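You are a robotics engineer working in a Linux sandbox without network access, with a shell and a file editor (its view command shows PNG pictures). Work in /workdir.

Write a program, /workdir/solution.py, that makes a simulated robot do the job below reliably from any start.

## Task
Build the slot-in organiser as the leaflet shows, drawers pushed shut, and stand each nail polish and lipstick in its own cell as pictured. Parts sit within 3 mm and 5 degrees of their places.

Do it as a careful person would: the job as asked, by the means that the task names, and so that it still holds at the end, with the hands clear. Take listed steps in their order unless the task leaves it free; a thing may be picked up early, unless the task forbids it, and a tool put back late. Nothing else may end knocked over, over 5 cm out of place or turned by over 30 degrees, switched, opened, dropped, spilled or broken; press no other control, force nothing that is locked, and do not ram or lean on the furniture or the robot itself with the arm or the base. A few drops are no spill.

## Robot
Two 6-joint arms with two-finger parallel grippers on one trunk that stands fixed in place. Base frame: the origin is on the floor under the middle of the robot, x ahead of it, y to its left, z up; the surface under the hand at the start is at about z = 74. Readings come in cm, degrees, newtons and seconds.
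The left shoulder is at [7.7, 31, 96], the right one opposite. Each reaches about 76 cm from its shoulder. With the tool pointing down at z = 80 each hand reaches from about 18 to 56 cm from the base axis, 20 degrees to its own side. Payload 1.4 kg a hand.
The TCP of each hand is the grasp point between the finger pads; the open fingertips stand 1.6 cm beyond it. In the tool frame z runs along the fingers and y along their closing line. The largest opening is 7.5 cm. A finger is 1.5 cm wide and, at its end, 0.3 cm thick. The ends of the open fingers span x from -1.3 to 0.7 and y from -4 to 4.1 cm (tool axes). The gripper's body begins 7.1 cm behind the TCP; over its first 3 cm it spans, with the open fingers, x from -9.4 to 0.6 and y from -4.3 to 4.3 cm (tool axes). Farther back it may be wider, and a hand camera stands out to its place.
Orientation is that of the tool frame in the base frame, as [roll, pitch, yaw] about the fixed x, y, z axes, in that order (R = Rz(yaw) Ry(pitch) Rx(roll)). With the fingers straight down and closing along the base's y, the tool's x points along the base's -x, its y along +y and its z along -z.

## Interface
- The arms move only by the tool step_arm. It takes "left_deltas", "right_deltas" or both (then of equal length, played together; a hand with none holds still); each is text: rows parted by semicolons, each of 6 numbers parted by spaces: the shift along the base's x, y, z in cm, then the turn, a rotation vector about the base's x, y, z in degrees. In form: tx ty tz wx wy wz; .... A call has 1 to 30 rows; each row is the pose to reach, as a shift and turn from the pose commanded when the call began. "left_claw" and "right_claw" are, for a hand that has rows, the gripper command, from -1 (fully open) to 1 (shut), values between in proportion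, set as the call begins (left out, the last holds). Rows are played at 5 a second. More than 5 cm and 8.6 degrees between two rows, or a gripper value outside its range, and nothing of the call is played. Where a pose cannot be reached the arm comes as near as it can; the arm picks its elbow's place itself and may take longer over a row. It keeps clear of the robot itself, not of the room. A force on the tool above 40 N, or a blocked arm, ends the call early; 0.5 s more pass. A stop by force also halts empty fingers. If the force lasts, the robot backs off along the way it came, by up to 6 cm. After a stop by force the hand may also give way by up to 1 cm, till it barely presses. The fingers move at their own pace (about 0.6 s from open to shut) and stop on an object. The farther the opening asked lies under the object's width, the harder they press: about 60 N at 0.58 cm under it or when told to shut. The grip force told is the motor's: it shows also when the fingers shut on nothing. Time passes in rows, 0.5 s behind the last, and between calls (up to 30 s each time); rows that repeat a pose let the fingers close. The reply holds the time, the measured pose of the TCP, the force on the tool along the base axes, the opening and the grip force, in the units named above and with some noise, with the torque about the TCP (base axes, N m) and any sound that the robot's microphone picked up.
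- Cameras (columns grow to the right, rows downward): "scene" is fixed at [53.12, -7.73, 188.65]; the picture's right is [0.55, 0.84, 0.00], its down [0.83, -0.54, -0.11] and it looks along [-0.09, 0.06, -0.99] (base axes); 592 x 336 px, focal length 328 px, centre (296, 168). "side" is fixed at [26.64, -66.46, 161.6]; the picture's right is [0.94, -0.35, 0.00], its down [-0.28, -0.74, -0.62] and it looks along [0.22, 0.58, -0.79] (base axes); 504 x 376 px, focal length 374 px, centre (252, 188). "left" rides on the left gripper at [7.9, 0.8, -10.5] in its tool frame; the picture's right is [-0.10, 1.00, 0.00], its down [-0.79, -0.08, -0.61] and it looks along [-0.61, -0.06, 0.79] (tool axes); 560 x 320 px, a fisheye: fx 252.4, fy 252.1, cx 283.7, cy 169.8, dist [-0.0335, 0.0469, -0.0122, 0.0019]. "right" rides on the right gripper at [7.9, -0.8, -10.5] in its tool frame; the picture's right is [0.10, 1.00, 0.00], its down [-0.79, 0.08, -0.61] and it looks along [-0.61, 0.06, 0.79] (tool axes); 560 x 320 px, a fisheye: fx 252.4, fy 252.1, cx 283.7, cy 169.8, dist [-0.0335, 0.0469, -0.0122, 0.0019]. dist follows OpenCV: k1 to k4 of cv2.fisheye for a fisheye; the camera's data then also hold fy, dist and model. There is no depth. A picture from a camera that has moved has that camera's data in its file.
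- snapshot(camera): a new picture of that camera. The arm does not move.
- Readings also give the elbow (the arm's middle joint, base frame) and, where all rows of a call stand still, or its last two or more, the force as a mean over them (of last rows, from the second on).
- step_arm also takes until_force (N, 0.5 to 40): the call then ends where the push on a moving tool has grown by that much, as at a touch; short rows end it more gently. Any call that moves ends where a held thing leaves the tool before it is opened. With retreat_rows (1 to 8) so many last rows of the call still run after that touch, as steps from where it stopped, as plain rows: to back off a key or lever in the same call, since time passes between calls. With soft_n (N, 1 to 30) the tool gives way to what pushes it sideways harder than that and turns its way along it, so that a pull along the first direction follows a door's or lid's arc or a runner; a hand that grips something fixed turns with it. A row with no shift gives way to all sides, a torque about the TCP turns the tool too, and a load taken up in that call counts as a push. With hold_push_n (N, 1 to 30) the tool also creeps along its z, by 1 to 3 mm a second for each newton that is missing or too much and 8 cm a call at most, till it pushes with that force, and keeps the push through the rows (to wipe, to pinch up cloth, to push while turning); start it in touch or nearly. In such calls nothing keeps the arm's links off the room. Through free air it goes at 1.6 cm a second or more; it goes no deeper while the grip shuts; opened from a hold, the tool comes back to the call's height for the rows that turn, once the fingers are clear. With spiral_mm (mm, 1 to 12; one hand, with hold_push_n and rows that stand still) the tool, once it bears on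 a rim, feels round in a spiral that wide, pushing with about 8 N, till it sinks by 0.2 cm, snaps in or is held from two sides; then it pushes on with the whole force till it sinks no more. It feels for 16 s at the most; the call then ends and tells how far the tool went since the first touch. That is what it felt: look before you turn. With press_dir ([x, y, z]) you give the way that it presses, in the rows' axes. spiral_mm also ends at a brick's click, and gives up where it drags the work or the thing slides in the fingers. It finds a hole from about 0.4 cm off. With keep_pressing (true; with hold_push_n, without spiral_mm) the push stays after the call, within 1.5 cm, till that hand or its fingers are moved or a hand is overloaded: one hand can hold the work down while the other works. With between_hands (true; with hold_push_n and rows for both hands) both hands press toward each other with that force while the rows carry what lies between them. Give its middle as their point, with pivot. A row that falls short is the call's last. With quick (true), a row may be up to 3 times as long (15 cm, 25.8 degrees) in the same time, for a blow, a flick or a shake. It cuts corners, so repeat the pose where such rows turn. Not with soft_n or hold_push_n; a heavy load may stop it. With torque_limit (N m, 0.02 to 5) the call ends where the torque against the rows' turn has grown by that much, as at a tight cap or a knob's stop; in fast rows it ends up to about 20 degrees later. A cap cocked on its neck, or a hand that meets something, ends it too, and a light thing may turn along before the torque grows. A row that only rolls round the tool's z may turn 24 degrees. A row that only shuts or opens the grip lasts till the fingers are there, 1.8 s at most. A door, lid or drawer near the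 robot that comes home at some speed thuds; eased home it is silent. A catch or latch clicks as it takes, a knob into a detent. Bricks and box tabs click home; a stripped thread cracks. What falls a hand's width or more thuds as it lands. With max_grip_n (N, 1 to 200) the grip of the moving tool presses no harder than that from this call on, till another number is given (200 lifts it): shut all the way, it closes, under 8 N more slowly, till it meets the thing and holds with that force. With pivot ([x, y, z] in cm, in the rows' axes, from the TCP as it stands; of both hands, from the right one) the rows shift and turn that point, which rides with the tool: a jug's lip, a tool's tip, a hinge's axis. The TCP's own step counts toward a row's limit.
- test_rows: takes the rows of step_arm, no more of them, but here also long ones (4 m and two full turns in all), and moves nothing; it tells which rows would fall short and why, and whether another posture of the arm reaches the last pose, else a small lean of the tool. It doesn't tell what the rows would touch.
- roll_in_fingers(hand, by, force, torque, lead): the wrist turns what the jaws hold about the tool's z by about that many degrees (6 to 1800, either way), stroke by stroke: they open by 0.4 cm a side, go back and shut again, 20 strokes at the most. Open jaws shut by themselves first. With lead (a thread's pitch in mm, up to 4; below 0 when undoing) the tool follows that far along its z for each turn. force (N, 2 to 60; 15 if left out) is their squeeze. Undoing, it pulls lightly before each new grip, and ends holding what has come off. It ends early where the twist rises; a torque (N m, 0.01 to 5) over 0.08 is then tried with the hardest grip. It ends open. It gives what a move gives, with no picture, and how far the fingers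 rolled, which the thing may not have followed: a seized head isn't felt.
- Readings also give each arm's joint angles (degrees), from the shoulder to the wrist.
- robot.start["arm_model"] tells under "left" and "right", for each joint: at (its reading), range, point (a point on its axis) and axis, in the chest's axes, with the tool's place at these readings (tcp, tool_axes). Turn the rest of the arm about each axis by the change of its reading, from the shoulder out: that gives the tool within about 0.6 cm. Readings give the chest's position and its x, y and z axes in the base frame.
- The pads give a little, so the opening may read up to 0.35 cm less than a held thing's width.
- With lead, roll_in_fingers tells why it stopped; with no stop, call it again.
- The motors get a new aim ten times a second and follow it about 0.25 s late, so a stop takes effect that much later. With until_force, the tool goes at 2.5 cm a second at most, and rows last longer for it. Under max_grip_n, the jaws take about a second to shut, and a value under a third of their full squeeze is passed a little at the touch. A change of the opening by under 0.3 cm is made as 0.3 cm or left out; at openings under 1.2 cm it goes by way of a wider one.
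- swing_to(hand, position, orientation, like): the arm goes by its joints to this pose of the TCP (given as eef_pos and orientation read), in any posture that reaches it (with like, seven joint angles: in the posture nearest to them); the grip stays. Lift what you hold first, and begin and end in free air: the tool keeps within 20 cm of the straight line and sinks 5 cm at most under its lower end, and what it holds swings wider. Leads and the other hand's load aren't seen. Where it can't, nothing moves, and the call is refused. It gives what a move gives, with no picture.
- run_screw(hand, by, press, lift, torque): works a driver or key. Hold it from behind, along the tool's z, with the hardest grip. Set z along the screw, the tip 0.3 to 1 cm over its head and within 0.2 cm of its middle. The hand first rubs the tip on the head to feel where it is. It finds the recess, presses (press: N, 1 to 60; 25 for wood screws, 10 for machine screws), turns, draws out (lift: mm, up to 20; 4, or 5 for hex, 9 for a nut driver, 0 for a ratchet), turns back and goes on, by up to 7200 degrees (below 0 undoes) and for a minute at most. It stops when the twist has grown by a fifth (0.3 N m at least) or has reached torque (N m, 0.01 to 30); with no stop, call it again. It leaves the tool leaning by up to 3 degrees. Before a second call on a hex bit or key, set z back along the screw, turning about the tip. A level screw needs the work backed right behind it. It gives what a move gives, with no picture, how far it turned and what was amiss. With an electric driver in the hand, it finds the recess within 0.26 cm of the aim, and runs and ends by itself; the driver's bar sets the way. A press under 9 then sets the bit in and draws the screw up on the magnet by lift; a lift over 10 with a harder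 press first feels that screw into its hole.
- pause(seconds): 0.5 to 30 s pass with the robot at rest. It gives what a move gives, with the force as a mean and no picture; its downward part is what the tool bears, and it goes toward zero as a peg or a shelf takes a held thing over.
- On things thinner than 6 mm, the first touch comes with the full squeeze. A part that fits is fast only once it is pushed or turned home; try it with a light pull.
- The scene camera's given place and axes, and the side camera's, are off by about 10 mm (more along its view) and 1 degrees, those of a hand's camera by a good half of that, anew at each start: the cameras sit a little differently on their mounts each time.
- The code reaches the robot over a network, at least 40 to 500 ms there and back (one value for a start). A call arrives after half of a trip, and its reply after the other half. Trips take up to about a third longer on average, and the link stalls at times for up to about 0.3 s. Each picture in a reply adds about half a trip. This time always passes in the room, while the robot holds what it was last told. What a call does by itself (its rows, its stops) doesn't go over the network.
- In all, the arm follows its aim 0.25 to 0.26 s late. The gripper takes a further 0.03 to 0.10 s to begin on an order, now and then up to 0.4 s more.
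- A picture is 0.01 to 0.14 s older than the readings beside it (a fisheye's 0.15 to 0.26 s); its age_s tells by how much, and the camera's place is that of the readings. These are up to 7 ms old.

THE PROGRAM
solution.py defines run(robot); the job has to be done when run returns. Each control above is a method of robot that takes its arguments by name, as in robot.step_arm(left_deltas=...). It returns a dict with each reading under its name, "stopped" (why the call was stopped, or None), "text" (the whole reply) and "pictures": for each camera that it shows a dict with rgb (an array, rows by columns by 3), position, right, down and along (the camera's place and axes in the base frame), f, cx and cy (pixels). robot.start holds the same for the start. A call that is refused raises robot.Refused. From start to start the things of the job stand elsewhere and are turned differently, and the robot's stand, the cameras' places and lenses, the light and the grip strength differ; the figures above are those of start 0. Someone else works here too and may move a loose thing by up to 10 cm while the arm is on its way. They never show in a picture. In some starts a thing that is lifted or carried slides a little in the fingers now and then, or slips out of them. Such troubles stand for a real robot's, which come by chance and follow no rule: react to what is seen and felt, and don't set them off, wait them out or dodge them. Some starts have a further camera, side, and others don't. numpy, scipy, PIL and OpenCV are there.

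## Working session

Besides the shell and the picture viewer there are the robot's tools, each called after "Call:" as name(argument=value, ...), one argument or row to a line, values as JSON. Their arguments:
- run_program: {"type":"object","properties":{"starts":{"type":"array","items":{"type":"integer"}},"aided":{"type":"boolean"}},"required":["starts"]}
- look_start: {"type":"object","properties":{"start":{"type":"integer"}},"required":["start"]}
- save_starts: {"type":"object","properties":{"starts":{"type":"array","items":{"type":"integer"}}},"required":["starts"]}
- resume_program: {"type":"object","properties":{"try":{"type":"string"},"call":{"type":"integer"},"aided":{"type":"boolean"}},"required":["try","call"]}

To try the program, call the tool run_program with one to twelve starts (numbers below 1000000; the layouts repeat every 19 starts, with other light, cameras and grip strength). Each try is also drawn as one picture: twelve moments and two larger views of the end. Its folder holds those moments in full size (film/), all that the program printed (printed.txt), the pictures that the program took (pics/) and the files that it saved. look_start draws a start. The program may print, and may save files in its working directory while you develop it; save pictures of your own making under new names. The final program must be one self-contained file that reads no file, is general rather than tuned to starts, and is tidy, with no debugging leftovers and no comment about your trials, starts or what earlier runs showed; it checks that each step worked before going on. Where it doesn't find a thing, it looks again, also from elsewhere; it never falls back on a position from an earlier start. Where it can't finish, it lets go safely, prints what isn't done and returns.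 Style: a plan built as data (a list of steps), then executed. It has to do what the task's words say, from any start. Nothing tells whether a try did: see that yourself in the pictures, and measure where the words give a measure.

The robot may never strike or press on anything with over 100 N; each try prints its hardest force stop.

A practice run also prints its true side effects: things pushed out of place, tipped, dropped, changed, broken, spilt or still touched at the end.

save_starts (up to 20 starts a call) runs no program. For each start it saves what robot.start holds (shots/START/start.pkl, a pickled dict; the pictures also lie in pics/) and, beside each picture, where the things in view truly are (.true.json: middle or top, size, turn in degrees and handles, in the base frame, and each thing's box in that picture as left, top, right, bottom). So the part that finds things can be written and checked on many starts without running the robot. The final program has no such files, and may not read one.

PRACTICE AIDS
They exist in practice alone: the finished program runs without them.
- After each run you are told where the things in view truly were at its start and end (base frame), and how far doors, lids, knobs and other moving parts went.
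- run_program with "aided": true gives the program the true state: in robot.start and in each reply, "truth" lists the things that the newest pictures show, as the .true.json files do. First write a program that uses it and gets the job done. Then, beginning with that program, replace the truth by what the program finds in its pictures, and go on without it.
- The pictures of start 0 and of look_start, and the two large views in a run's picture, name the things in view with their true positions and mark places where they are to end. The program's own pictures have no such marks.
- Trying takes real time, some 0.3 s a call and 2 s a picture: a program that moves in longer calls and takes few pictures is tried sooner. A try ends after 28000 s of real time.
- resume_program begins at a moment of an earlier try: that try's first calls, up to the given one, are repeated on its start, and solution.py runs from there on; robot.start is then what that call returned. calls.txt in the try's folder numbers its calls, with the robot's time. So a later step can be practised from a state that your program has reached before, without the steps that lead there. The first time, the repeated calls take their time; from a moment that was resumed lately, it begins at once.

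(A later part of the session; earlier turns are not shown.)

Call:
run_program(
  starts=[209,210,211,212,213,214,215,216,217,218,219,220],
)

```text
start 209: the program ran to its end; ended at 1429 s after 765 calls; force stops 0; side effects: none; picture: runs/062_start209/film.png
truly, at the start (base frame, cm): organiser base middle [51.7, -5.2, 75.0], turned 14.0 degrees; back panel middle [63.7, 26.5, 77.5], turned -90.0 degrees; side panel middle [59.3, 32.8, 77.5], turned -90.0 degrees; side panel middle [59.3, 20.2, 77.5], turned -90.0 degrees; small drawer middle [47.7, -30.5, 76.7], turned -90.0 degrees; small drawer middle [47.7, -42.5, 76.7], turned -90.0 degrees; top deck middle [60.5, -36.5, 76.2], turned -90.0 degrees; long divider middle [54.9, 26.5, 76.0], turned -90.0 degrees; short divider middle [50.7, 32.5, 76.0], turned -90.0 degrees; short divider middle [50.7, 20.5, 76.0], turned -90.0 degrees; short divider middle [46.5, 26.5, 76.0], turned -90.0 degrees; teal nail polish middle [33.6, -36.9, 78.0], turned 130.0 degrees; yellow nail polish middle [41.2, -21.6, 78.0], turned -24.0 degrees; blue nail polish middle [33.9, -42.9, 78.0], turned -93.0 degrees; green nail polish middle [39.7, -37.6, 78.5], turned -81.0 degrees; red lipstick middle [55.0, 12.0, 77.7], turned 39.0 degrees
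truly, at the end (base frame, cm): organiser base middle [41.3, 0.0, 75.0], turned -91.0 degrees; back panel middle [45.0, -0.1, 77.8], turned -91.0 degrees; side panel middle [41.5, 8.9, 77.8], turned -1.0 degrees; side panel middle [41.3, -8.9, 77.8], turned -1.0 degrees; small drawer middle [39.7, -4.4, 77.8], turned -91.0 degrees; small drawer middle [39.8, 4.4, 77.8], turned -91.0 degrees; top deck middle [41.3, 0.0, 81.9], turned -91.0 degrees; long divider middle [41.3, 0.0, 82.7], turned -91.0 degrees; short divider middle [41.4, 4.4, 82.7], turned 179.0 degrees; short divider middle [41.3, -4.4, 82.7], turned -1.0 degrees; short divider middle [41.3, 0.0, 82.7], turned 0.0 degrees; teal nail polish middle [43.6, 6.6, 85.2], turned -127.0 degrees; yellow nail polish middle [43.5, 2.1, 85.2], turned 78.0 degrees; blue nail polish middle [43.4, -2.2, 85.2], turned -48.0 degrees; green nail polish middle [43.2, -6.4, 85.2], turned 129.0 degrees; red lipstick middle [39.4, 6.5, 84.9], turned -98.0 degrees
The organiser is built and filled.

start 210: the program ran to its end; ended at 2300 s after 1096 calls; force stops 0; side effects: none; picture: runs/062_start210/film.png
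truly, at the start (base frame, cm): organiser base middle [45.2, -2.8, 75.0], turned -19.0 degrees; back panel middle [58.7, 21.5, 77.5], turned -90.0 degrees; side panel middle [54.3, 27.8, 77.5], turned -90.0 degrees; side panel middle [54.3, 15.2, 77.5], turned -90.0 degrees; small drawer middle [41.2, -38.2, 76.7], turned 90.0 degrees; small drawer middle [41.5, -48.1, 76.7], turned -92.0 degrees; top deck middle [54.5, -42.6, 76.2], turned -92.0 degrees; long divider middle [49.9, 21.5, 76.0], turned -90.0 degrees; short divider middle [45.7, 27.5, 76.0], turned -90.0 degrees; short divider middle [45.7, 15.5, 76.0], turned -90.0 degrees; short divider middle [41.5, 21.5, 76.0], turned -90.0 degrees; teal nail polish middle [33.0, -44.6, 78.5], turned -92.0 degrees; yellow nail polish middle [33.4, -21.8, 78.0], turned 62.0 degrees; blue nail polish middle [32.8, -50.4, 78.5], turned -92.0 degrees; green nail polish middle [33.3, -38.8, 78.5], turned -92.0 degrees; red lipstick middle [38.4, 32.8, 78.2], turned 89.0 degrees
truly, at the end (base frame, cm): organiser base middle [39.6, -4.9, 75.0], turned -105.0 degrees; back panel middle [43.2, -5.8, 77.8], turned -105.0 degrees; side panel middle [42.1, 3.7, 77.8], turned -15.0 degrees; side panel middle [37.4, -13.5, 77.8], turned -15.0 degrees; small drawer middle [37.0, -8.7, 77.8], turned -106.0 degrees; small drawer middle [39.3, -0.2, 77.8], turned -105.0 degrees; top deck middle [39.6, -4.8, 81.9], turned -106.0 degrees; long divider middle [39.6, -4.8, 82.7], turned 74.0 degrees; short divider middle [40.8, -0.6, 82.7], turned -16.0 degrees; short divider middle [38.4, -9.1, 82.7], turned -15.0 degrees; short divider middle [39.6, -4.8, 82.7], turned -16.0 degrees; teal nail polish middle [43.2, 0.9, 85.2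], turned 23.0 degrees; yellow nail polish middle [42.2, -3.3, 85.2], turned 60.0 degrees; blue nail polish middle [41.0, -7.4, 85.2], turned 56.0 degrees; green nail polish middle [39.9, -11.7, 85.2], turned 145.0 degrees; red lipstick middle [39.2, 1.9, 84.9], turned 72.0 degrees
The organiser is built and filled.

start 211: the program ran to its end; ended at 1501 s after 806 calls; force stops 0; side effects: none; picture: runs/062_start211/film.png
truly, at the start (base frame, cm): organiser base middle [58.3, -0.3, 75.0], turned -169.0 degrees; back panel middle [68.7, 29.4, 77.5], turned -92.0 degrees; side panel middle [64.6, 35.9, 77.5], turned -92.0 degrees; side panel middle [64.0, 23.3, 77.5], turned -92.0 degrees; small drawer middle [54.9, -23.4, 76.7], turned -90.0 degrees; small drawer middle [54.9, -35.4, 76.7], turned -90.0 degrees; top deck middle [67.7, -29.3, 76.2], turned -90.0 degrees; long divider middle [59.9, 29.8, 76.0], turned -92.0 degrees; short divider middle [56.0, 36.0, 76.0], turned -92.0 degrees; short divider middle [55.5, 24.0, 76.0], turned -92.0 degrees; short divider middle [51.5, 30.1, 76.0], turned -92.0 degrees; teal nail polish middle [46.3, -32.3, 78.5], turned -90.0 degrees; yellow nail polish middle [46.3, -20.7, 78.5], turned -90.0 degrees; blue nail polish middle [41.4, -42.1, 78.0], turned 54.0 degrees; green nail polish middle [41.1, -28.2, 78.0], turned 155.0 degrees; red lipstick middle [54.1, 44.4, 77.7], turned 72.0 degrees
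truly, at the end (base frame, cm): organiser base middle [41.4, 1.6, 75.0], turned -93.0 degrees; back panel middle [45.1, 1.4, 77.8], turned 87.0 degrees; side panel middle [42.0, 10.5, 77.8], turned -3.0 degrees; side panel middle [41.1, -7.3, 77.8], turned -3.0 degrees; small drawer middle [39.7, -2.7, 77.8], turned -93.0 degrees; small drawer middle [40.1, 6.1, 77.8], turned -93.0 degrees; top deck middle [41.5, 1.6, 81.9], turned -92.0 degrees; long divider middle [41.5, 1.6, 82.7], turned 88.0 degrees; short divider middle [41.7, 6.0, 82.7], turned 178.0 degrees; short divider middle [41.3, -2.8, 82.7], turned -2.0 degrees; short divider middle [41.5, 1.7, 82.7], turned 178.0 degrees; teal nail polish middle [43.9, 8.2, 85.2], turned -17.0 degrees; yellow nail polish middle [43.7, 3.8, 85.2], turned -32.0 degrees; blue nail polish middle [43.5, -0.6, 85.2], turned 111.0 degrees; green nail polish middle [43.2, -4.9, 85.2], turned -13.0 degrees; red lipstick middle [39.7, 8.4, 84.9], turned 69.0 degrees
The organiser is built and filled.

start 212: the program ran to its end; ended at 1244 s after 680 calls; force stops 0; side effects: none; picture: runs/062_start212/film.png
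truly, at the start (base frame, cm): organiser base middle [50.3, -9.8, 75.0], turned -174.0 degrees; back panel middle [58.7, 21.5, 77.5], turned -90.0 degrees; side panel middle [54.3, 27.8, 77.5], turned -90.0 degrees; side panel middle [54.3, 15.2, 77.5], turned -90.0 degrees; small drawer middle [43.4, -37.1, 76.7], turned -94.0 degrees; small drawer middle [42.6, -49.1, 76.7], turned -94.0 degrees; top deck middle [55.7, -43.9, 76.2], turned -94.0 degrees; long divider middle [49.9, 21.5, 76.0], turned -90.0 degrees; short divider middle [45.7, 27.5, 76.0], turned -90.0 degrees; short divider middle [45.7, 15.5, 76.0], turned -90.0 degrees; short divider middle [41.5, 21.5, 76.0], turned -90.0 degrees; teal nail polish middle [29.1, -27.4, 78.0], turned 18.0 degrees; yellow nail polish middle [35.0, -33.8, 78.5], turned -94.0 degrees; blue nail polish middle [32.4, -47.1, 78.5], turned 71.0 degrees; green nail polish middle [34.6, -39.6, 78.5], turned -94.0 degrees; red lipstick middle [63.9, 29.0, 77.7], turned 162.0 degrees
truly, at the end (base frame, cm): organiser base middle [39.5, -6.0, 75.0], turned -107.0 degrees; back panel middle [43.0, -7.0, 77.8], turned -107.0 degrees; side panel middle [42.2, 2.5, 77.8], turned -17.0 degrees; side panel middle [36.9, -14.5, 77.8], turned -17.0 degrees; small drawer middle [36.7, -9.7, 77.8], turned -107.0 degrees; small drawer middle [39.3, -1.3, 77.8], turned -107.0 degrees; top deck middle [39.5, -5.9, 81.9], turned -107.0 degrees; long divider middle [39.5, -5.9, 82.7], turned 73.0 degrees; short divider middle [40.7, -1.7, 82.7], turned -17.0 degrees; short divider middle [38.1, -10.1, 82.7], turned -17.0 degrees; short divider middle [39.4, -5.9, 82.7], turned -17.0 degrees; teal nail polish middle [43.4, -0.3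, 85.2], turned 121.0 degrees; yellow nail polish middle [41.9, -4.3, 85.2], turned 70.0 degrees; blue nail polish middle [40.8, -8.4, 85.2], turned 113.0 degrees; green nail polish middle [39.4, -12.8, 85.2], turned -67.0 degrees; red lipstick middle [39.4, 0.9, 84.9], turned 132.0 degrees
The organiser is built and filled.

start 213: the program ran to its end; ended at 1335 s after 716 calls; force stops 0; side effects: none; picture: runs/062_start213/film.png
truly, at the start (base frame, cm): organiser base middle [61.0, -3.2, 75.0], turned -118.0 degrees; back panel middle [68.7, 26.5, 77.5], turned -90.0 degrees; side panel middle [64.3, 32.8, 77.5], turned -90.0 degrees; side panel middle [64.3, 20.2, 77.5], turned -90.0 degrees; small drawer middle [42.3, -15.7, 76.2], turned -175.0 degrees; small drawer middle [54.8, -42.1, 76.7], turned -90.0 degrees; top deck middle [67.6, -36.1, 76.2], turned -90.0 degrees; long divider middle [59.9, 26.5, 76.0], turned -90.0 degrees; short divider middle [55.7, 32.5, 76.0], turned -90.0 degrees; short divider middle [55.7, 20.5, 76.0], turned -90.0 degrees; short divider middle [51.5, 26.5, 76.0], turned -90.0 degrees; teal nail polish middle [59.3, -50.9, 78.0], turned -52.0 degrees; yellow nail polish middle [46.2, -27.4, 78.5], turned -90.0 degrees; blue nail polish middle [39.0, -29.4, 78.0], turned -100.0 degrees; green nail polish middle [52.2, -34.1, 78.5], turned -20.0 degrees; red lipstick middle [48.7, 29.8, 78.2], turned 93.0 degrees
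truly, at the end (base frame, cm): organiser base middle [42.1, 0.1, 75.0], turned -90.0 degrees; back panel middle [45.8, 0.1, 77.8], turned -90.0 degrees; side panel middle [42.1, 9.0, 77.8], turned 0.0 degrees; side panel middle [42.2, -8.8, 77.8], turned 0.0 degrees; small drawer middle [40.5, -4.3, 77.8], turned -90.0 degrees; small drawer middle [40.5, 4.5, 77.8], turned -90.0 degrees; top deck middle [42.1, 0.1, 81.9], turned -89.0 degrees; long divider middle [42.1, 0.1, 82.7], turned -89.0 degrees; short divider middle [42.1, 4.5, 82.7], turned -179.0 degrees; short divider middle [42.1, -4.3, 82.7], turned 1.0 degrees; short divider middle [42.1, 0.1, 82.7], turned -179.0 degrees; teal nail polish middle [44.0, 6.7, 85.2], turned 8.0 degrees; yellow nail polish middle [44.2, 2.5, 85.2], turned -44.0 degrees; blue nail polish middle [44.3, -2.1, 85.2], turned 21.0 degrees; green nail polish middle [44.3, -6.3, 85.2], turned 55.0 degrees; red lipstick middle [40.1, 6.7, 84.9], turned 109.0 degrees
The organiser is built and filled.

start 214: the program ran to its end; ended at 1578 s after 774 calls; force stops 0; side effects: none; picture: runs/062_start214/film.png
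truly, at the start (base frame, cm): organiser base middle [52.6, -8.6, 75.0], turned 80.0 degrees; back panel middle [63.7, 26.5, 77.5], turned -90.0 degrees; side panel middle [59.3, 32.8, 77.5], turned -90.0 degrees; side panel middle [59.3, 20.2, 77.5], turned -90.0 degrees; small drawer middle [49.2, -33.0, 76.7], turned -93.0 degrees; small drawer middle [49.2, -44.5, 76.7], turned 8.0 degrees; top deck middle [61.6, -39.7, 76.2], turned -93.0 degrees; long divider middle [54.9, 26.5, 76.0], turned -90.0 degrees; short divider middle [50.7, 32.5, 76.0], turned -90.0 degrees; short divider middle [50.7, 20.5, 76.0], turned -90.0 degrees; short divider middle [46.5, 26.5, 76.0], turned -90.0 degrees; teal nail polish middle [35.5, -29.2, 78.0], turned 152.0 degrees; yellow nail polish middle [40.7, -29.8, 78.5], turned -93.0 degrees; blue nail polish middle [40.0, -48.8, 78.5], turned -153.0 degrees; green nail polish middle [40.4, -35.6, 78.5], turned -93.0 degrees; red lipstick middle [37.9, 31.9, 78.2], turned -134.0 degrees
truly, at the end (base frame, cm): organiser base middle [40.2, 0.0, 75.0], turned -89.0 degrees; back panel middle [43.9, 0.0, 77.8], turned 91.0 degrees; side panel middle [40.2, 8.9, 77.8], turned 1.0 degrees; side panel middle [40.4, -8.9, 77.8], turned 1.0 degrees; small drawer middle [38.7, -4.3, 77.8], turned -90.0 degrees; small drawer middle [38.6, 4.4, 77.8], turned -89.0 degrees; top deck middle [40.2, 0.0, 81.9], turned -89.0 degrees; long divider middle [40.2, 0.0, 82.7], turned -89.0 degrees; short divider middle [40.1, 4.4, 82.7], turned -179.0 degrees; short divider middle [40.2, -4.4, 82.7], turned 1.0 degrees; short divider middle [40.2, 0.0, 82.7], turned 1.0 degrees; teal nail polish middle [42.2, 6.7, 85.2], turned -131.0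 degrees; yellow nail polish middle [42.2, 2.5, 85.2], turned 57.0 degrees; blue nail polish middle [42.3, -2.1, 85.2], turned -48.0 degrees; green nail polish middle [42.3, -6.3, 85.2], turned 118.0 degrees; red lipstick middle [38.1, 6.5, 84.9], turned 166.0 degrees
The organiser is built and filled.

start 215: the program ran to its end; ended at 1498 s after 753 calls; force stops 0; side effects: none; picture: runs/062_start215/film.png
truly, at the start (base frame, cm): organiser base middle [59.4, -4.1, 75.0], turned 103.0 degrees; back panel middle [68.7, 26.5, 77.5], turned -90.0 degrees; side panel middle [64.3, 32.8, 77.5], turned -90.0 degrees; side panel middle [64.3, 20.2, 77.5], turned -90.0 degrees; small drawer middle [43.4, -11.6, 76.2], turned -46.0 degrees; small drawer middle [50.9, -44.7, 76.7], turned -99.0 degrees; top deck middle [64.5, -40.9, 76.2], turned -99.0 degrees; long divider middle [59.9, 26.5, 76.0], turned -90.0 degrees; short divider middle [55.7, 32.5, 76.0], turned -90.0 degrees; short divider middle [55.7, 20.5, 76.0], turned -90.0 degrees; short divider middle [51.5, 26.5, 76.0], turned -90.0 degrees; teal nail polish middle [47.9, -37.1, 78.5], turned -103.0 degrees; yellow nail polish middle [53.8, -32.7, 78.5], turned -177.0 degrees; blue nail polish middle [42.3, -44.0, 78.5], turned -84.0 degrees; green nail polish middle [42.6, -35.5, 78.5], turned 24.0 degrees; red lipstick middle [52.9, 18.7, 78.2], turned 174.0 degrees
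truly, at the end (base frame, cm): organiser base middle [42.1, -0.2, 75.0], turned -91.0 degrees; back panel middle [45.8, -0.2, 77.8], turned -91.0 degrees; side panel middle [42.3, 8.7, 77.8], turned -1.0 degrees; side panel middle [42.1, -9.1, 77.8], turned -1.0 degrees; small drawer middle [40.5, -4.5, 77.8], turned -91.0 degrees; small drawer middle [40.6, 4.3, 77.8], turned -91.0 degrees; top deck middle [42.1, -0.1, 81.9], turned -91.0 degrees; long divider middle [42.1, -0.1, 82.7], turned -91.0 degrees; short divider middle [42.1, 4.3, 82.7], turned 179.0 degrees; short divider middle [42.0, -4.5, 82.7], turned -1.0 degrees; short divider middle [42.1, -0.1, 82.7], turned -1.0 degrees; teal nail polish middle [44.2, 6.5, 85.2], turned -43.0 degrees; yellow nail polish middle [44.3, 2.2, 85.2], turned -103.0 degrees; blue nail polish middle [44.1, -2.2, 85.2], turned -54.0 degrees; green nail polish middle [44.1, -6.6, 85.2], turned -127.0 degrees; red lipstick middle [40.2, 6.6, 84.9], turned 38.0 degrees
The organiser is built and filled.

start 216: the program ran to its end; ended at 1358 s after 706 calls; force stops 0; side effects: none; picture: runs/062_start216/film.png
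truly, at the start (base frame, cm): organiser base middle [51.5, -13.1, 75.0], turned -31.0 degrees; back panel middle [68.6, 15.6, 77.5], turned -91.0 degrees; side panel middle [64.4, 22.0, 77.5], turned -91.0 degrees; side panel middle [64.0, 9.4, 77.5], turned -91.0 degrees; small drawer middle [54.0, -42.5, 76.7], turned -92.0 degrees; small drawer middle [53.6, -54.5, 76.7], turned -92.0 degrees; top deck middle [66.6, -48.9, 76.2], turned -92.0 degrees; long divider middle [59.8, 15.8, 76.0], turned -91.0 degrees; short divider middle [55.7, 21.9, 76.0], turned -91.0 degrees; short divider middle [55.4, 9.9, 76.0], turned -91.0 degrees; short divider middle [51.4, 16.1, 76.0], turned -91.0 degrees; teal nail polish middle [44.8, -53.6, 78.5], turned -95.0 degrees; yellow nail polish middle [42.5, -29.5, 78.0], turned 44.0 degrees; blue nail polish middle [39.9, -45.4, 78.0], turned -90.0 degrees; green nail polish middle [45.3, -45.4, 78.5], turned -92.0 degrees; red lipstick middle [52.4, 25.6, 78.2], turned 171.0 degrees
truly, at the end (base frame, cm): organiser base middle [47.8, -12.3, 75.0], turned -135.0 degrees; back panel middle [50.4, -14.9, 77.8], turned -134.0 degrees; side panel middle [54.1, -6.0, 77.8], turned -44.0 degrees; side panel middle [41.6, -18.8, 77.8], turned -44.0 degrees; small drawer middle [49.8, -8.1, 77.8], turned -135.0 degrees; small drawer middle [43.6, -14.4, 77.8], turned -135.0 degrees; top deck middle [47.8, -12.3, 81.9], turned -134.0 degrees; long divider middle [47.8, -12.4, 82.7], turned -134.0 degrees; short divider middle [50.9, -9.2, 82.7], turned 136.0 degrees; short divider middle [44.7, -15.5, 82.7], turned 136.0 degrees; short divider middle [47.8, -12.3, 82.7], turned 136.0 degrees; teal nail polish middle [53.9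, -9.1, 85.2], turned -68.0 degrees; yellow nail polish middle [50.9, -12.1, 85.2], turned -107.0 degrees; blue nail polish middle [47.9, -15.3, 85.2], turned -46.0 degrees; green nail polish middle [44.8, -18.4, 85.2], turned -78.0 degrees; red lipstick middle [50.8, -6.4, 84.9], turned 172.0 degrees
The organiser is built and filled.

start 217: the program ran to its end; ended at 1409 s after 660 calls; force stops 0; side effects: none; picture: runs/062_start217/film.png
truly, at the start (base frame, cm): organiser base middle [43.1, -15.1, 75.0], turned 147.0 degrees; back panel middle [59.8, 20.1, 77.5], turned -92.0 degrees; side panel middle [55.6, 26.6, 77.5], turned -92.0 degrees; side panel middle [55.2, 14.0, 77.5], turned -92.0 degrees; small drawer middle [42.7, -35.5, 76.7], turned -90.0 degrees; small drawer middle [42.7, -47.5, 76.7], turned -90.0 degrees; top deck middle [55.5, -41.5, 76.2], turned -90.0 degrees; long divider middle [51.0, 20.4, 76.0], turned -92.0 degrees; short divider middle [47.0, 26.5, 76.0], turned -92.0 degrees; short divider middle [46.6, 14.5, 76.0], turned -92.0 degrees; short divider middle [42.6, 20.7, 76.0], turned -92.0 degrees; teal nail polish middle [33.4, -56.4, 78.0], turned 123.0 degrees; yellow nail polish middle [32.6, -30.8, 78.5], turned -78.0 degrees; blue nail polish middle [34.1, -50.2, 78.5], turned -90.0 degrees; green nail polish middle [28.6, -36.7, 78.0], turned -161.0 degrees; red lipstick middle [36.5, 23.8, 78.2], turned -92.0 degrees
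truly, at the end (base frame, cm): organiser base middle [38.4, -6.3, 75.0], turned -106.0 degrees; back panel middle [42.0, -7.3, 77.8], turned -106.0 degrees; side panel middle [41.0, 2.2, 77.8], turned -16.0 degrees; side panel middle [36.1, -14.9, 77.8], turned -16.0 degrees; small drawer middle [35.8, -10.1, 77.8], turned -106.0 degrees; small drawer middle [38.1, -1.8, 77.8], turned -106.0 degrees; top deck middle [38.5, -6.3, 81.9], turned -106.0 degrees; long divider middle [38.5, -6.3, 82.7], turned 74.0 degrees; short divider middle [39.7, -2.1, 82.7], turned 164.0 degrees; short divider middle [37.3, -10.6, 82.7], turned -16.0 degrees; short divider middle [38.5, -6.3, 82.7], turned -16.0 degrees; teal nail polish middle [42.3, -0.6, 85.2], turned -119.0 degrees; yellow nail polish middle [41.0, -4.8, 85.2], turned -64.0 degrees; blue nail polish middle [39.9, -8.8, 85.2], turned 43.0 degrees; green nail polish middle [38.7, -13.1, 85.2], turned -162.0 degrees; red lipstick middle [38.3, 0.5, 84.9], turned -154.0 degrees
The organiser is built and filled.

start 218: the program ran to its end; ended at 1344 s after 729 calls; force stops 0; side effects: none; picture: runs/062_start218/film.png
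truly, at the start (base frame, cm): organiser base middle [54.6, -2.6, 75.0], turned -101.0 degrees; back panel middle [63.7, 31.5, 77.5], turned -90.0 degrees; side panel middle [59.3, 37.8, 77.5], turned -90.0 degrees; side panel middle [59.3, 25.2, 77.5], turned -90.0 degrees; small drawer middle [37.9, -1.5, 76.2], turned -121.0 degrees; small drawer middle [48.9, -39.3, 76.7], turned -89.0 degrees; top deck middle [61.6, -33.1, 76.2], turned -89.0 degrees; long divider middle [54.9, 31.5, 76.0], turned -90.0 degrees; short divider middle [50.7, 37.5, 76.0], turned -90.0 degrees; short divider middle [50.7, 25.5, 76.0], turned -90.0 degrees; short divider middle [46.5, 31.5, 76.0], turned -90.0 degrees; teal nail polish middle [34.9, -31.7, 78.0], turned 80.0 degrees; yellow nail polish middle [47.7, -27.8, 78.5], turned 107.0 degrees; blue nail polish middle [39.7, -38.9, 78.5], turned -77.0 degrees; green nail polish middle [40.2, -30.5, 78.5], turned -89.0 degrees; red lipstick middle [38.4, 31.7, 78.2], turned 92.0 degrees
truly, at the end (base frame, cm): organiser base middle [40.5, 1.2, 75.0], turned -91.0 degrees; back panel middle [44.2, 1.1, 77.8], turned 89.0 degrees; side panel middle [40.7, 10.1, 77.8], turned -1.0 degrees; side panel middle [40.4, -7.7, 77.8], turned -1.0 degrees; small drawer middle [38.8, -3.1, 77.8], turned -91.0 degrees; small drawer middle [39.0, 5.6, 77.8], turned -91.0 degrees; top deck middle [40.5, 1.2, 81.9], turned -91.0 degrees; long divider middle [40.5, 1.2, 82.7], turned 89.0 degrees; short divider middle [40.6, 5.6, 82.7], turned 179.0 degrees; short divider middle [40.4, -3.2, 82.7], turned -1.0 degrees; short divider middle [40.5, 1.2, 82.7], turned 179.0 degrees; teal nail polish middle [42.7, 7.7, 85.2], turned 78.0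 degrees; yellow nail polish middle [42.6, 3.5, 85.2], turned -178.0 degrees; blue nail polish middle [42.4, -0.9, 85.2], turned 71.0 degrees; green nail polish middle [42.3, -5.3, 85.2], turned -89.0 degrees; red lipstick middle [38.6, 7.8, 84.9], turned 47.0 degrees
The organiser is built and filled.

start 219: the program ran to its end; ended at 1524 s after 756 calls; force stops 0; side effects: none; picture: runs/062_start219/film.png
truly, at the start (base frame, cm): organiser base middle [50.3, -4.4, 75.0], turned -7.0 degrees; back panel middle [68.7, 31.5, 77.5], turned -90.0 degrees; side panel middle [64.3, 37.8, 77.5], turned -90.0 degrees; side panel middle [64.3, 25.2, 77.5], turned -90.0 degrees; small drawer middle [53.7, -28.0, 76.7], turned -92.0 degrees; small drawer middle [53.4, -40.0, 76.7], turned -92.0 degrees; top deck middle [66.4, -34.3, 76.2], turned -92.0 degrees; long divider middle [59.9, 31.5, 76.0], turned -90.0 degrees; short divider middle [55.7, 37.5, 76.0], turned -90.0 degrees; short divider middle [55.7, 25.5, 76.0], turned -90.0 degrees; short divider middle [51.5, 31.5, 76.0], turned -90.0 degrees; teal nail polish middle [44.9, -36.6, 78.5], turned -92.0 degrees; yellow nail polish middle [45.2, -25.0, 78.5], turned -92.0 degrees; blue nail polish middle [44.7, -42.4, 78.5], turned -92.0 degrees; green nail polish middle [45.0, -30.8, 78.5], turned -92.0 degrees; red lipstick middle [44.3, 28.3, 78.2], turned 106.0 degrees
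truly, at the end (base frame, cm): organiser base middle [42.4, 3.1, 75.0], turned -90.0 degrees; back panel middle [46.1, 3.1, 77.8], turned -90.0 degrees; side panel middle [42.6, 12.0, 77.8], turned 0.0 degrees; side panel middle [42.5, -5.8, 77.8], turned 0.0 degrees; small drawer middle [40.9, -1.3, 77.8], turned -90.0 degrees; small drawer middle [40.9, 7.5, 77.8], turned -90.0 degrees; top deck middle [42.5, 3.2, 81.9], turned -90.0 degrees; long divider middle [42.5, 3.2, 82.7], turned -90.0 degrees; short divider middle [42.5, 7.6, 82.7], turned 0.0 degrees; short divider middle [42.5, -1.2, 82.7], turned 0.0 degrees; short divider middle [42.5, 3.2, 82.7], turned -180.0 degrees; teal nail polish middle [44.2, 9.9, 85.2], turned -46.0 degrees; yellow nail polish middle [44.6, 5.4, 85.2], turned 29.0 degrees; blue nail polish middle [44.7, 1.1, 85.2], turned -17.0 degrees; green nail polish middle [44.6, -3.3, 85.2], turned -16.0 degrees; red lipstick middle [40.5, 9.6, 84.9], turned 107.0 degrees
The organiser is built and filled.

start 220: the program ran to its end; ended at 1729 s after 763 calls; force stops 0; side effects: none; picture: runs/062_start220/film.png
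truly, at the start (base frame, cm): organiser base middle [51.5, -20.0, 75.0], turned -94.0 degrees; back panel middle [58.7, 11.5, 77.5], turned -90.0 degrees; side panel middle [54.3, 17.8, 77.5], turned -90.0 degrees; side panel middle [54.3, 5.2, 77.5], turned -90.0 degrees; small drawer middle [33.1, -23.2, 76.2], turned 30.0 degrees; small drawer middle [42.4, -55.1, 76.7], turned 87.0 degrees; top deck middle [56.1, -51.2, 76.2], turned -101.0 degrees; long divider middle [49.9, 11.5, 76.0], turned -90.0 degrees; short divider middle [45.7, 17.5, 76.0], turned -90.0 degrees; short divider middle [45.7, 5.5, 76.0], turned -90.0 degrees; short divider middle [41.5, 11.5, 76.0], turned -90.0 degrees; teal nail polish middle [41.8, -65.7, 78.0], turned 57.0 degrees; yellow nail polish middle [36.8, -38.6, 78.5], turned -101.0 degrees; blue nail polish middle [41.0, -46.5, 78.5], turned 64.0 degrees; green nail polish middle [34.8, -46.4, 78.5], turned 66.0 degrees; red lipstick middle [35.4, 22.9, 78.2], turned -91.0 degrees
truly, at the end (base frame, cm): organiser base middle [39.7, -15.7, 75.0], turned -137.0 degrees; back panel middle [42.3, -18.4, 77.8], turned -137.0 degrees; side panel middle [46.3, -9.7, 77.8], turned -47.0 degrees; side panel middle [33.3, -21.9, 77.8], turned -47.0 degrees; small drawer middle [41.9, -11.5, 77.8], turned -137.0 degrees; small drawer middle [35.4, -17.6, 77.8], turned -137.0 degrees; top deck middle [39.7, -15.8, 81.9], turned -137.0 degrees; long divider middle [39.7, -15.8, 82.7], turned -137.0 degrees; short divider middle [42.9, -12.8, 82.7], turned 133.0 degrees; short divider middle [36.5, -18.8, 82.7], turned 133.0 degrees; short divider middle [39.7, -15.8, 82.7], turned 133.0 degrees; teal nail polish middle [46.0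, -12.8, 85.2], turned 131.0 degrees; yellow nail polish middle [42.9, -15.8, 85.2], turned -103.0 degrees; blue nail polish middle [39.6, -18.8, 85.2], turned 18.0 degrees; green nail polish middle [36.4, -21.6, 85.2], turned -54.0 degrees; red lipstick middle [43.3, -10.0, 84.9], turned -61.0 degrees
The organiser is built and filled.
```

```bash
cd /workdir && cat tools/ends.py; ls runs/062_start210 | head; python3 tools/ends.py v/e062.png $(cd runs; ls -d 062_*); grep -n "^PLACES\|^PLACES\b" -A16 src/30_shapes.py
```

```text
"""ends.py out run... : the organiser, cut from the last film picture"""
import sys,glob,re,json
import numpy as np
from PIL import Image, ImageDraw
out=sys.argv[1]; runs=sys.argv[2:]
tiles=[]
for r in runs:
    last=Image.open(sorted(glob.glob('/workdir/runs/%s/film/*.png'%r))[-1]).convert('RGB')
    a=np.asarray(last).astype(float)
    import cv2
    h=cv2.cvtColor(np.asarray(last),cv2.COLOR_RGB2HSV).astype(int)
    m=((h[...,1]>130)&(h[...,2]>60)&(h[...,0]>70)&(h[...,0]<150)).astype(np.float32)
    s=cv2.GaussianBlur(m,(0,0),14); y,x=np.unravel_index(np.argmax(s),s.shape)
    t=last.crop((x-52,y-56,x+60,y+44)).resize((392,350),Image.LANCZOS)
    ImageDraw.Draw(t).text((4,4),r,fill=(255,255,0)); tiles.append(t)
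cols=4; rows=(len(tiles)+cols-1)//cols
M=Image.new('RGB',(392*cols,350*rows))
for i,t in enumerate(tiles): M.paste(t,(392*(i%cols),350*(i//cols)))
M.save(out)
calls.txt
film
film.png
pics
printed.txt
solution.py
202:PLACES = {"back panel": ("base", flat(0, GROOVE_Y, GROOVE_FLOOR, 0)),
203-          "left side": ("base", flat(-GROOVE_X, SIDE_Y, GROOVE_FLOOR, 90)),
204-          "right side": ("base", flat(GROOVE_X, SIDE_Y, GROOVE_FLOOR, 90)),
205-          "deck": ("base", shift(z=GROOVE_FLOOR + 6 - DECK_GROOVE)),
206-          "first drawer": ("base", shift(-4.39, -1.5, BASE_TOP)),
207-          "second drawer": ("base", shift(4.39, -1.5, BASE_TOP)),
208-          "long divider": ("deck", shift(z=DECK_FLOOR)),
209-          "left divider": ("deck", flat(-CELL_X, 0, DECK_FLOOR, 90)),
210-          "right divider": ("deck", flat(CELL_X, 0, DECK_FLOOR, 90)),
211-          "middle divider": ("deck", flat(0, 0, DECK_FLOOR, 90)),
212-          **{name: ("deck", shift(x, CELL_Y, DECK_FLOOR)) for name, x in zip(POLISHES, CELLS)},
213-          **{name: ("deck", shift(x, -CELL_Y, DECK_FLOOR)) for name, x in zip(LIPSTICKS, CELLS)}}
214-
215-
```

View /workdir/v/e062.png

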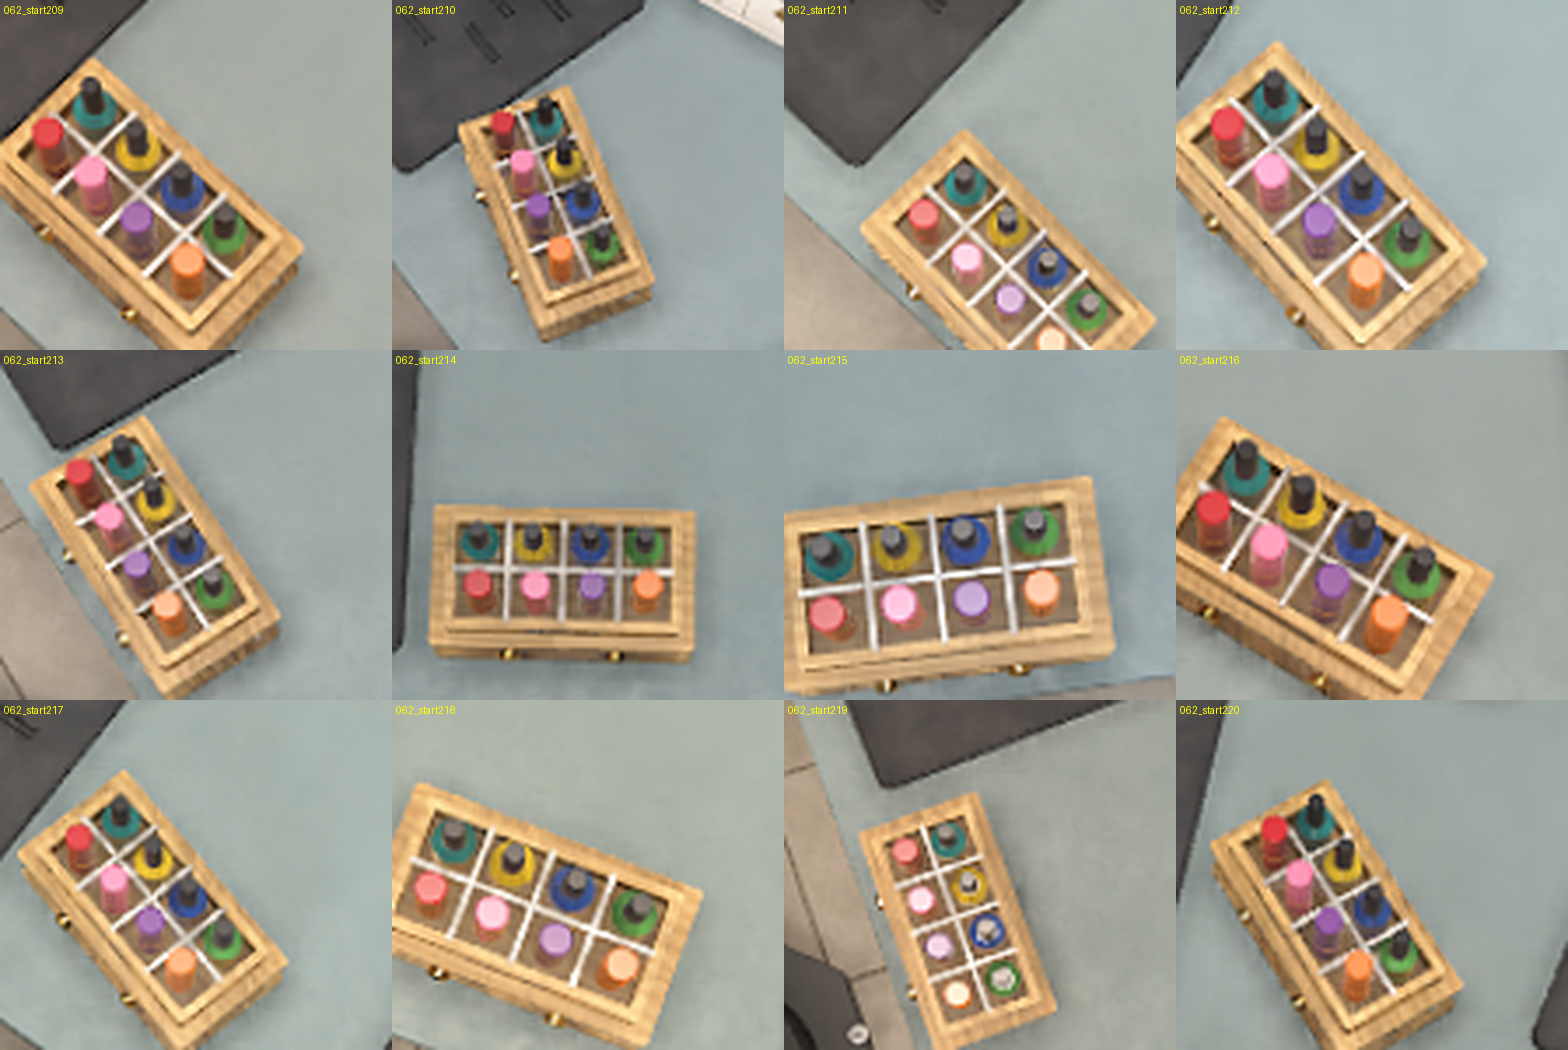

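```bash
cd /workdir && grep -n "CELL_Y\|CELLS\b\|CELL_X" src/30_shapes.py | head -5; cat > /tmp/m062.py <<'E'
import numpy as np
# deck (x,y,yaw), teal, yellow, blue, green, red; drawers
D={209:((41.3,0,-91),(43.6,6.6),(43.5,2.1),(43.4,-2.2),(43.2,-6.4),(39.4,6.5),(39.7,-4.4),(39.8,4.4)),
210:((39.6,-4.8,-105.6),(43.2,.9),(42.2,-3.3),(41,-7.4),(39.9,-11.7),(39.2,1.9),(37,-8.7),(39.3,-.2)),
211:((41.5,1.6,-92.4),(43.9,8.2),(43.7,3.8),(43.5,-.6),(43.2,-4.9),(39.7,8.4),(39.7,-2.7),(40.1,6.1)),
212:((39.5,-5.9,-107),(43.4,-.3),(41.9,-4.3),(40.8,-8.4),(39.4,-12.8),(39.4,.9),(36.7,-9.7),(39.3,-1.3)),
213:((42.1,.1,-89.5),(44,6.7),(44.2,2.5),(44.3,-2.1),(44.3,-6.3),(40.1,6.7),(40.5,-4.3),(40.5,4.5)),
214:((40.2,0,-89.3),(42.2,6.7),(42.2,2.5),(42.3,-2.1),(42.3,-6.3),(38.1,6.5),(38.7,-4.3),(38.6,4.4)),
215:((42.1,-.1,-90.7),(44.2,6.5),(44.3,2.2),(44.1,-2.2),(44.1,-6.6),(40.2,6.6),(40.5,-4.5),(40.6,4.3)),
216:((47.8,-12.3,-134.4),(53.9,-9.1),(50.9,-12.1),(47.9,-15.3),(44.8,-18.4),(50.8,-6.4),(43.6,-14.4),(49.8,-8.1)),
217:((38.5,-6.3,-106),(42.3,-.6),(41,-4.8),(39.9,-8.8),(38.7,-13.1),(38.3,.5),(35.8,-10.1),(38.1,-1.8)),
218:((40.5,1.2,-91),(42.7,7.7),(42.6,3.5),(42.4,-.9),(42.3,-5.3),(38.6,7.8),(38.8,-3.1),(39,5.6)),
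219:((42.5,3.2,-90),(44.2,9.9),(44.6,5.4),(44.7,1.1),(44.6,-3.3),(40.5,9.6),(40.9,-1.3),(40.9,7.5)),
220:((39.7,-15.8,-137),(46,-12.8),(42.9,-15.8),(39.6,-18.8),(36.4,-21.6),(43.3,-10),(35.4,-17.6),(41.9,-11.5))}
for k,(d,*P) in D.items():
    a=np.radians(d[2]); R=np.array([[np.cos(a),-np.sin(a)],[np.sin(a),np.cos(a)]])
    L=(np.array(P)-d[:2])@R
    print(k,' '.join('(%.2f %.2f)'%tuple(p) for p in L))
E
python3 /tmp/m062.py
```

```text
153:DECK_FLOOR, DECK_TOP, CELL_X, NOTCH = 1.0, 3.4, 4.4, 0.46
164:             + [slab(NOTCH, 8.4, DECK_FLOOR, DECK_TOP, i * CELL_X) for i in (-1, 0, 1)], 0.5)
169:LONG = Solid("white", [slab(17.7, 0.4, 0, 3)], [slab(NOTCH, 0.4, 1.5, 3, i * CELL_X) for i in (-1, 0, 1)])
201:DECK_GROOVE, CELL_Y, CELLS = 0.6, 2.05, (-6.55, -2.2, 2.2, 6.55)
209:          "left divider": ("deck", flat(-CELL_X, 0, DECK_FLOOR, 90)),
209 (-6.64 2.18) (-2.14 2.16) (2.16 2.14) (6.37 2.01) (-6.47 -2.01) (4.43 -1.52) (-4.37 -1.58)
210 (-6.46 1.93) (-2.14 2.10) (2.13 2.05) (6.57 2.14) (-6.35 -2.19) (4.46 -1.46) (-4.35 -1.53)
211 (-6.69 2.12) (-2.29 2.11) (2.11 2.09) (6.42 1.97) (-6.72 -2.08) (4.37 -1.62) (-4.44 -1.59)
212 (-6.50 2.09) (-2.23 1.83) (2.01 1.97) (6.63 1.92) (-6.47 -2.08) (4.45 -1.57) (-4.34 -1.54)
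213 (-6.58 1.96) (-2.38 2.12) (2.22 2.18) (6.42 2.14) (-6.62 -1.94) (4.39 -1.64) (-4.41 -1.56)
214 (-6.68 2.08) (-2.48 2.03) (2.13 2.07) (6.33 2.02) (-6.53 -2.02) (4.28 -1.55) (-4.42 -1.55)
215 (-6.63 2.02) (-2.33 2.17) (2.08 2.03) (6.48 2.08) (-6.68 -1.98) (4.42 -1.55) (-4.38 -1.55)
216 (-6.55 2.12) (-2.31 2.07) (2.07 2.17) (6.46 2.12) (-6.31 -1.98) (4.44 -1.53) (-4.40 -1.51)
217 (-6.53 2.08) (-2.13 1.99) (2.02 2.03) (6.48 2.07) (-6.48 -2.07) (4.40 -1.55) (-4.22 -1.62)
218 (-6.54 2.09) (-2.34 2.06) (2.07 1.94) (6.47 1.91) (-6.57 -2.01) (4.33 -1.62) (-4.37 -1.58)
219 (-6.70 1.70) (-2.20 2.10) (2.10 2.20) (6.50 2.10) (-6.40 -2.00) (4.50 -1.60) (-4.30 -1.60)
220 (-6.65 2.10) (-2.34 2.18) (2.12 2.13) (6.37 1.99) (-6.59 -1.79) (4.37 -1.62) (-4.54 -1.64)
```

```bash
cd /workdir && wc -l runs/062_start219/calls.txt && sed -n '480,620p' runs/062_start219/calls.txt | cut -c1-110; cat tools/rl.py | head -50
```

```text
756 runs/062_start219/calls.txt
480 1037.6 s snapshot
481 1040.5 s step_arm
482 1042.7 s step_arm
483 1044.2 s step_arm
484 1045.5 s step_arm
485 1045.8 s snapshot
486 1046.1 s snapshot
487 1047.7 s step_arm
488 1050.3 s step_arm
489 1050.6 s snapshot
490 1050.9 s snapshot
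491 1056.4 s step_arm
492 1059.5 s step_arm
493 1061.1 s step_arm
494 1061.3 s snapshot
495 1064.4 s step_arm
496 1064.6 s snapshot
497 1069.7 s step_arm
498 1070.0 s snapshot
499 1072.0 s step_arm
500 1074.6 s step_arm
501 1074.8 s snapshot
502 1077.9 s step_arm
503 1079.6 s step_arm
504 1082.0 s step_arm
505 1087.2 s step_arm
506 1093.3 s step_arm
507 1097.6 s step_arm
508 1097.8 s snapshot
509 1098.2 s snapshot
510 1102.2 s step_arm
511 1102.5 s snapshot
512 1102.8 s snapshot
513 1105.6 s step_arm
514 1107.8 s step_arm
515 1109.3 s step_arm
516 1110.7 s step_arm
517 1110.9 s snapshot
518 1111.3 s snapshot
519 1114.1 s step_arm
520 1116.2 s step_arm
521 1117.7 s step_arm
522 1119.1 s step_arm
523 1119.3 s snapshot
524 1119.7 s snapshot
525 1121.3 s step_arm
526 1123.8 s step_arm
527 1124.1 s snapshot
528 1124.5 s snapshot
529 1130.3 s step_arm
530 1130.5 s snapshot
531 1132.1 s step_arm
532 1134.7 s step_arm
533 1134.9 s snapshot
534 1137.9 s step_arm
535 1139.7 s step_arm
536 1142.1 s step_arm
537 1147.1 s step_arm
538 1151.6 s step_arm
539 1151.8 s snapshot
540 1152.1 s snapshot
541 1156.5 s step_arm
542 1156.8 s snapshot
543 1157.1 s snapshot
544 1160.0 s step_arm
545 1162.1 s step_arm
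546 1163.7 s step_arm
547 1165.0 s step_arm
548 1165.3 s snapshot
549 1165.6 s snapshot
550 1168.5 s step_arm
551 1170.7 s step_arm
552 1172.2 s step_arm
553 1173.7 s step_arm
554 1173.9 s snapshot
555 1174.2 s snapshot
556 1175.9 s step_arm
557 1178.5 s step_arm
558 1178.7 s snapshot
559 1179.0 s snapshot
560 1183.9 s step_arm
561 1184.3 s snapshot
562 1185.9 s step_arm
563 1188.4 s step_arm
564 1188.7 s snapshot
565 1191.6 s step_arm
566 1193.3 s step_arm
567 1195.7 s step_arm
568 1199.7 s step_arm
569 1201.8 s step_arm
570 1202.1 s snapshot
571 1202.4 s snapshot
572 1206.8 s step_arm
573 1207.0 s snapshot
574 1207.4 s snapshot
575 1210.3 s step_arm
576 1212.4 s step_arm
577 1214.0 s step_arm
578 1215.3 s step_arm
579 1215.5 s snapshot
580 1215.9 s snapshot
581 1217.6 s step_arm
582 1220.2 s step_arm
583 1220.4 s snapshot
584 1220.8 s snapshot
585 1226.7 s step_arm
586 1230.5 s step_arm
587 1230.7 s snapshot
588 1233.0 s step_arm
589 1235.7 s step_arm
590 1236.0 s snapshot
591 1239.1 s step_arm
592 1240.8 s step_arm
593 1243.1 s step_arm
594 1247.7 s step_arm
595 1252.4 s step_arm
596 1254.0 s step_arm
597 1254.2 s snapshot
598 1254.6 s snapshot
599 1258.9 s step_arm
600 1259.2 s snapshot
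601 1259.6 s snapshot
602 1262.5 s step_arm
603 1264.8 s step_arm
604 1266.3 s step_arm
605 1267.7 s step_arm
606 1268.0 s snapshot
607 1268.3 s snapshot
608 1270.1 s step_arm
609 1272.8 s step_arm
610 1273.0 s snapshot
611 1273.4 s snapshot
612 1279.4 s step_arm
613 1279.6 s snapshot
614 1281.2 s step_arm
615 1283.8 s step_arm
616 1284.0 s snapshot
617 1286.8 s step_arm
618 1288.5 s step_arm
619 1291.0 s step_arm
620 1295.5 s step_arm
import pickle,cv2,json,numpy as np
def load(D):
    out=[];f=open(D+'/log.pkl','rb')
    while True:
        try: out.append(pickle.load(f))
        except EOFError: break
    return out
def picdata(D,n,cam):
    d=json.load(open(f'{D}/pics/{n:03d}_{cam}.json')); d['rgb']=cv2.imread(f'{D}/pics/{n:03d}_{cam}.png')[:,:,::-1]
    return d
def plot(series,out,W=1500,h=170):
    ims=[]
    cols=[(200,0,0),(0,0,220),(0,150,0),(0,140,200),(150,0,150)]
    for name,ys in series:
        im=np.full((h,W,3),255,np.uint8); lo=min(np.nanmin(y) for y in ys); hi=max(np.nanmax(y) for y in ys)+1e-9
        if lo<0<hi: cv2.line(im,(0,int(h-8-(0-lo)/(hi-lo)*(h-16))),(W,int(h-8-(0-lo)/(hi-lo)*(h-16))),(200,200,200))
        for y,c in zip(ys,cols):
            pts=np.c_[np.linspace(60,W-10,len(y)),h-8-(np.array(y)-lo)/(hi-lo)*(h-16)].astype(np.int32)
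            cv2.polylines(im,[pts],False,c,1,cv2.LINE_AA)
            for p in pts: cv2.circle(im,tuple(int(x) for x in p),2,c,-1)
        cv2.putText(im,'%.2f'%hi,(2,14),0,.45,(0,0,0));cv2.putText(im,'%.2f'%lo,(2,h-4),0,.45,(0,0,0));cv2.putText(im,name,(2,h//2),0,.5,(0,0,0)); im[-1]=0
        ims.append(im)
    cv2.imwrite(out,np.vstack(ims))
import glob,os
def picfiles(D,L=None):
    L=L or load(D)
    fs=sorted((f for f in glob.glob(D+'/pics/*.png') if not os.path.basename(f).startswith('000_')),key=lambda f:int(os.path.basename(f).split('_')[0]))
    ns=[n for n,(name,kw,r) in enumerate(L) if name=='snapshot']
    return dict(zip(ns,fs[len(fs)-len(ns):] if len(fs)>=len(ns) else fs))
def getpic(D,L,n,files=None):
    files=files or picfiles(D,L)
    cam=L[n][1]['camera']; d=dict(L[n][2]['pictures'][cam]); d['rgb']=cv2.imread(files[n])[:,:,::-1]
    return d
def reading(L,n):
    while 'time_s' not in L[n][2]: n-=1
    return L[n][2]
```

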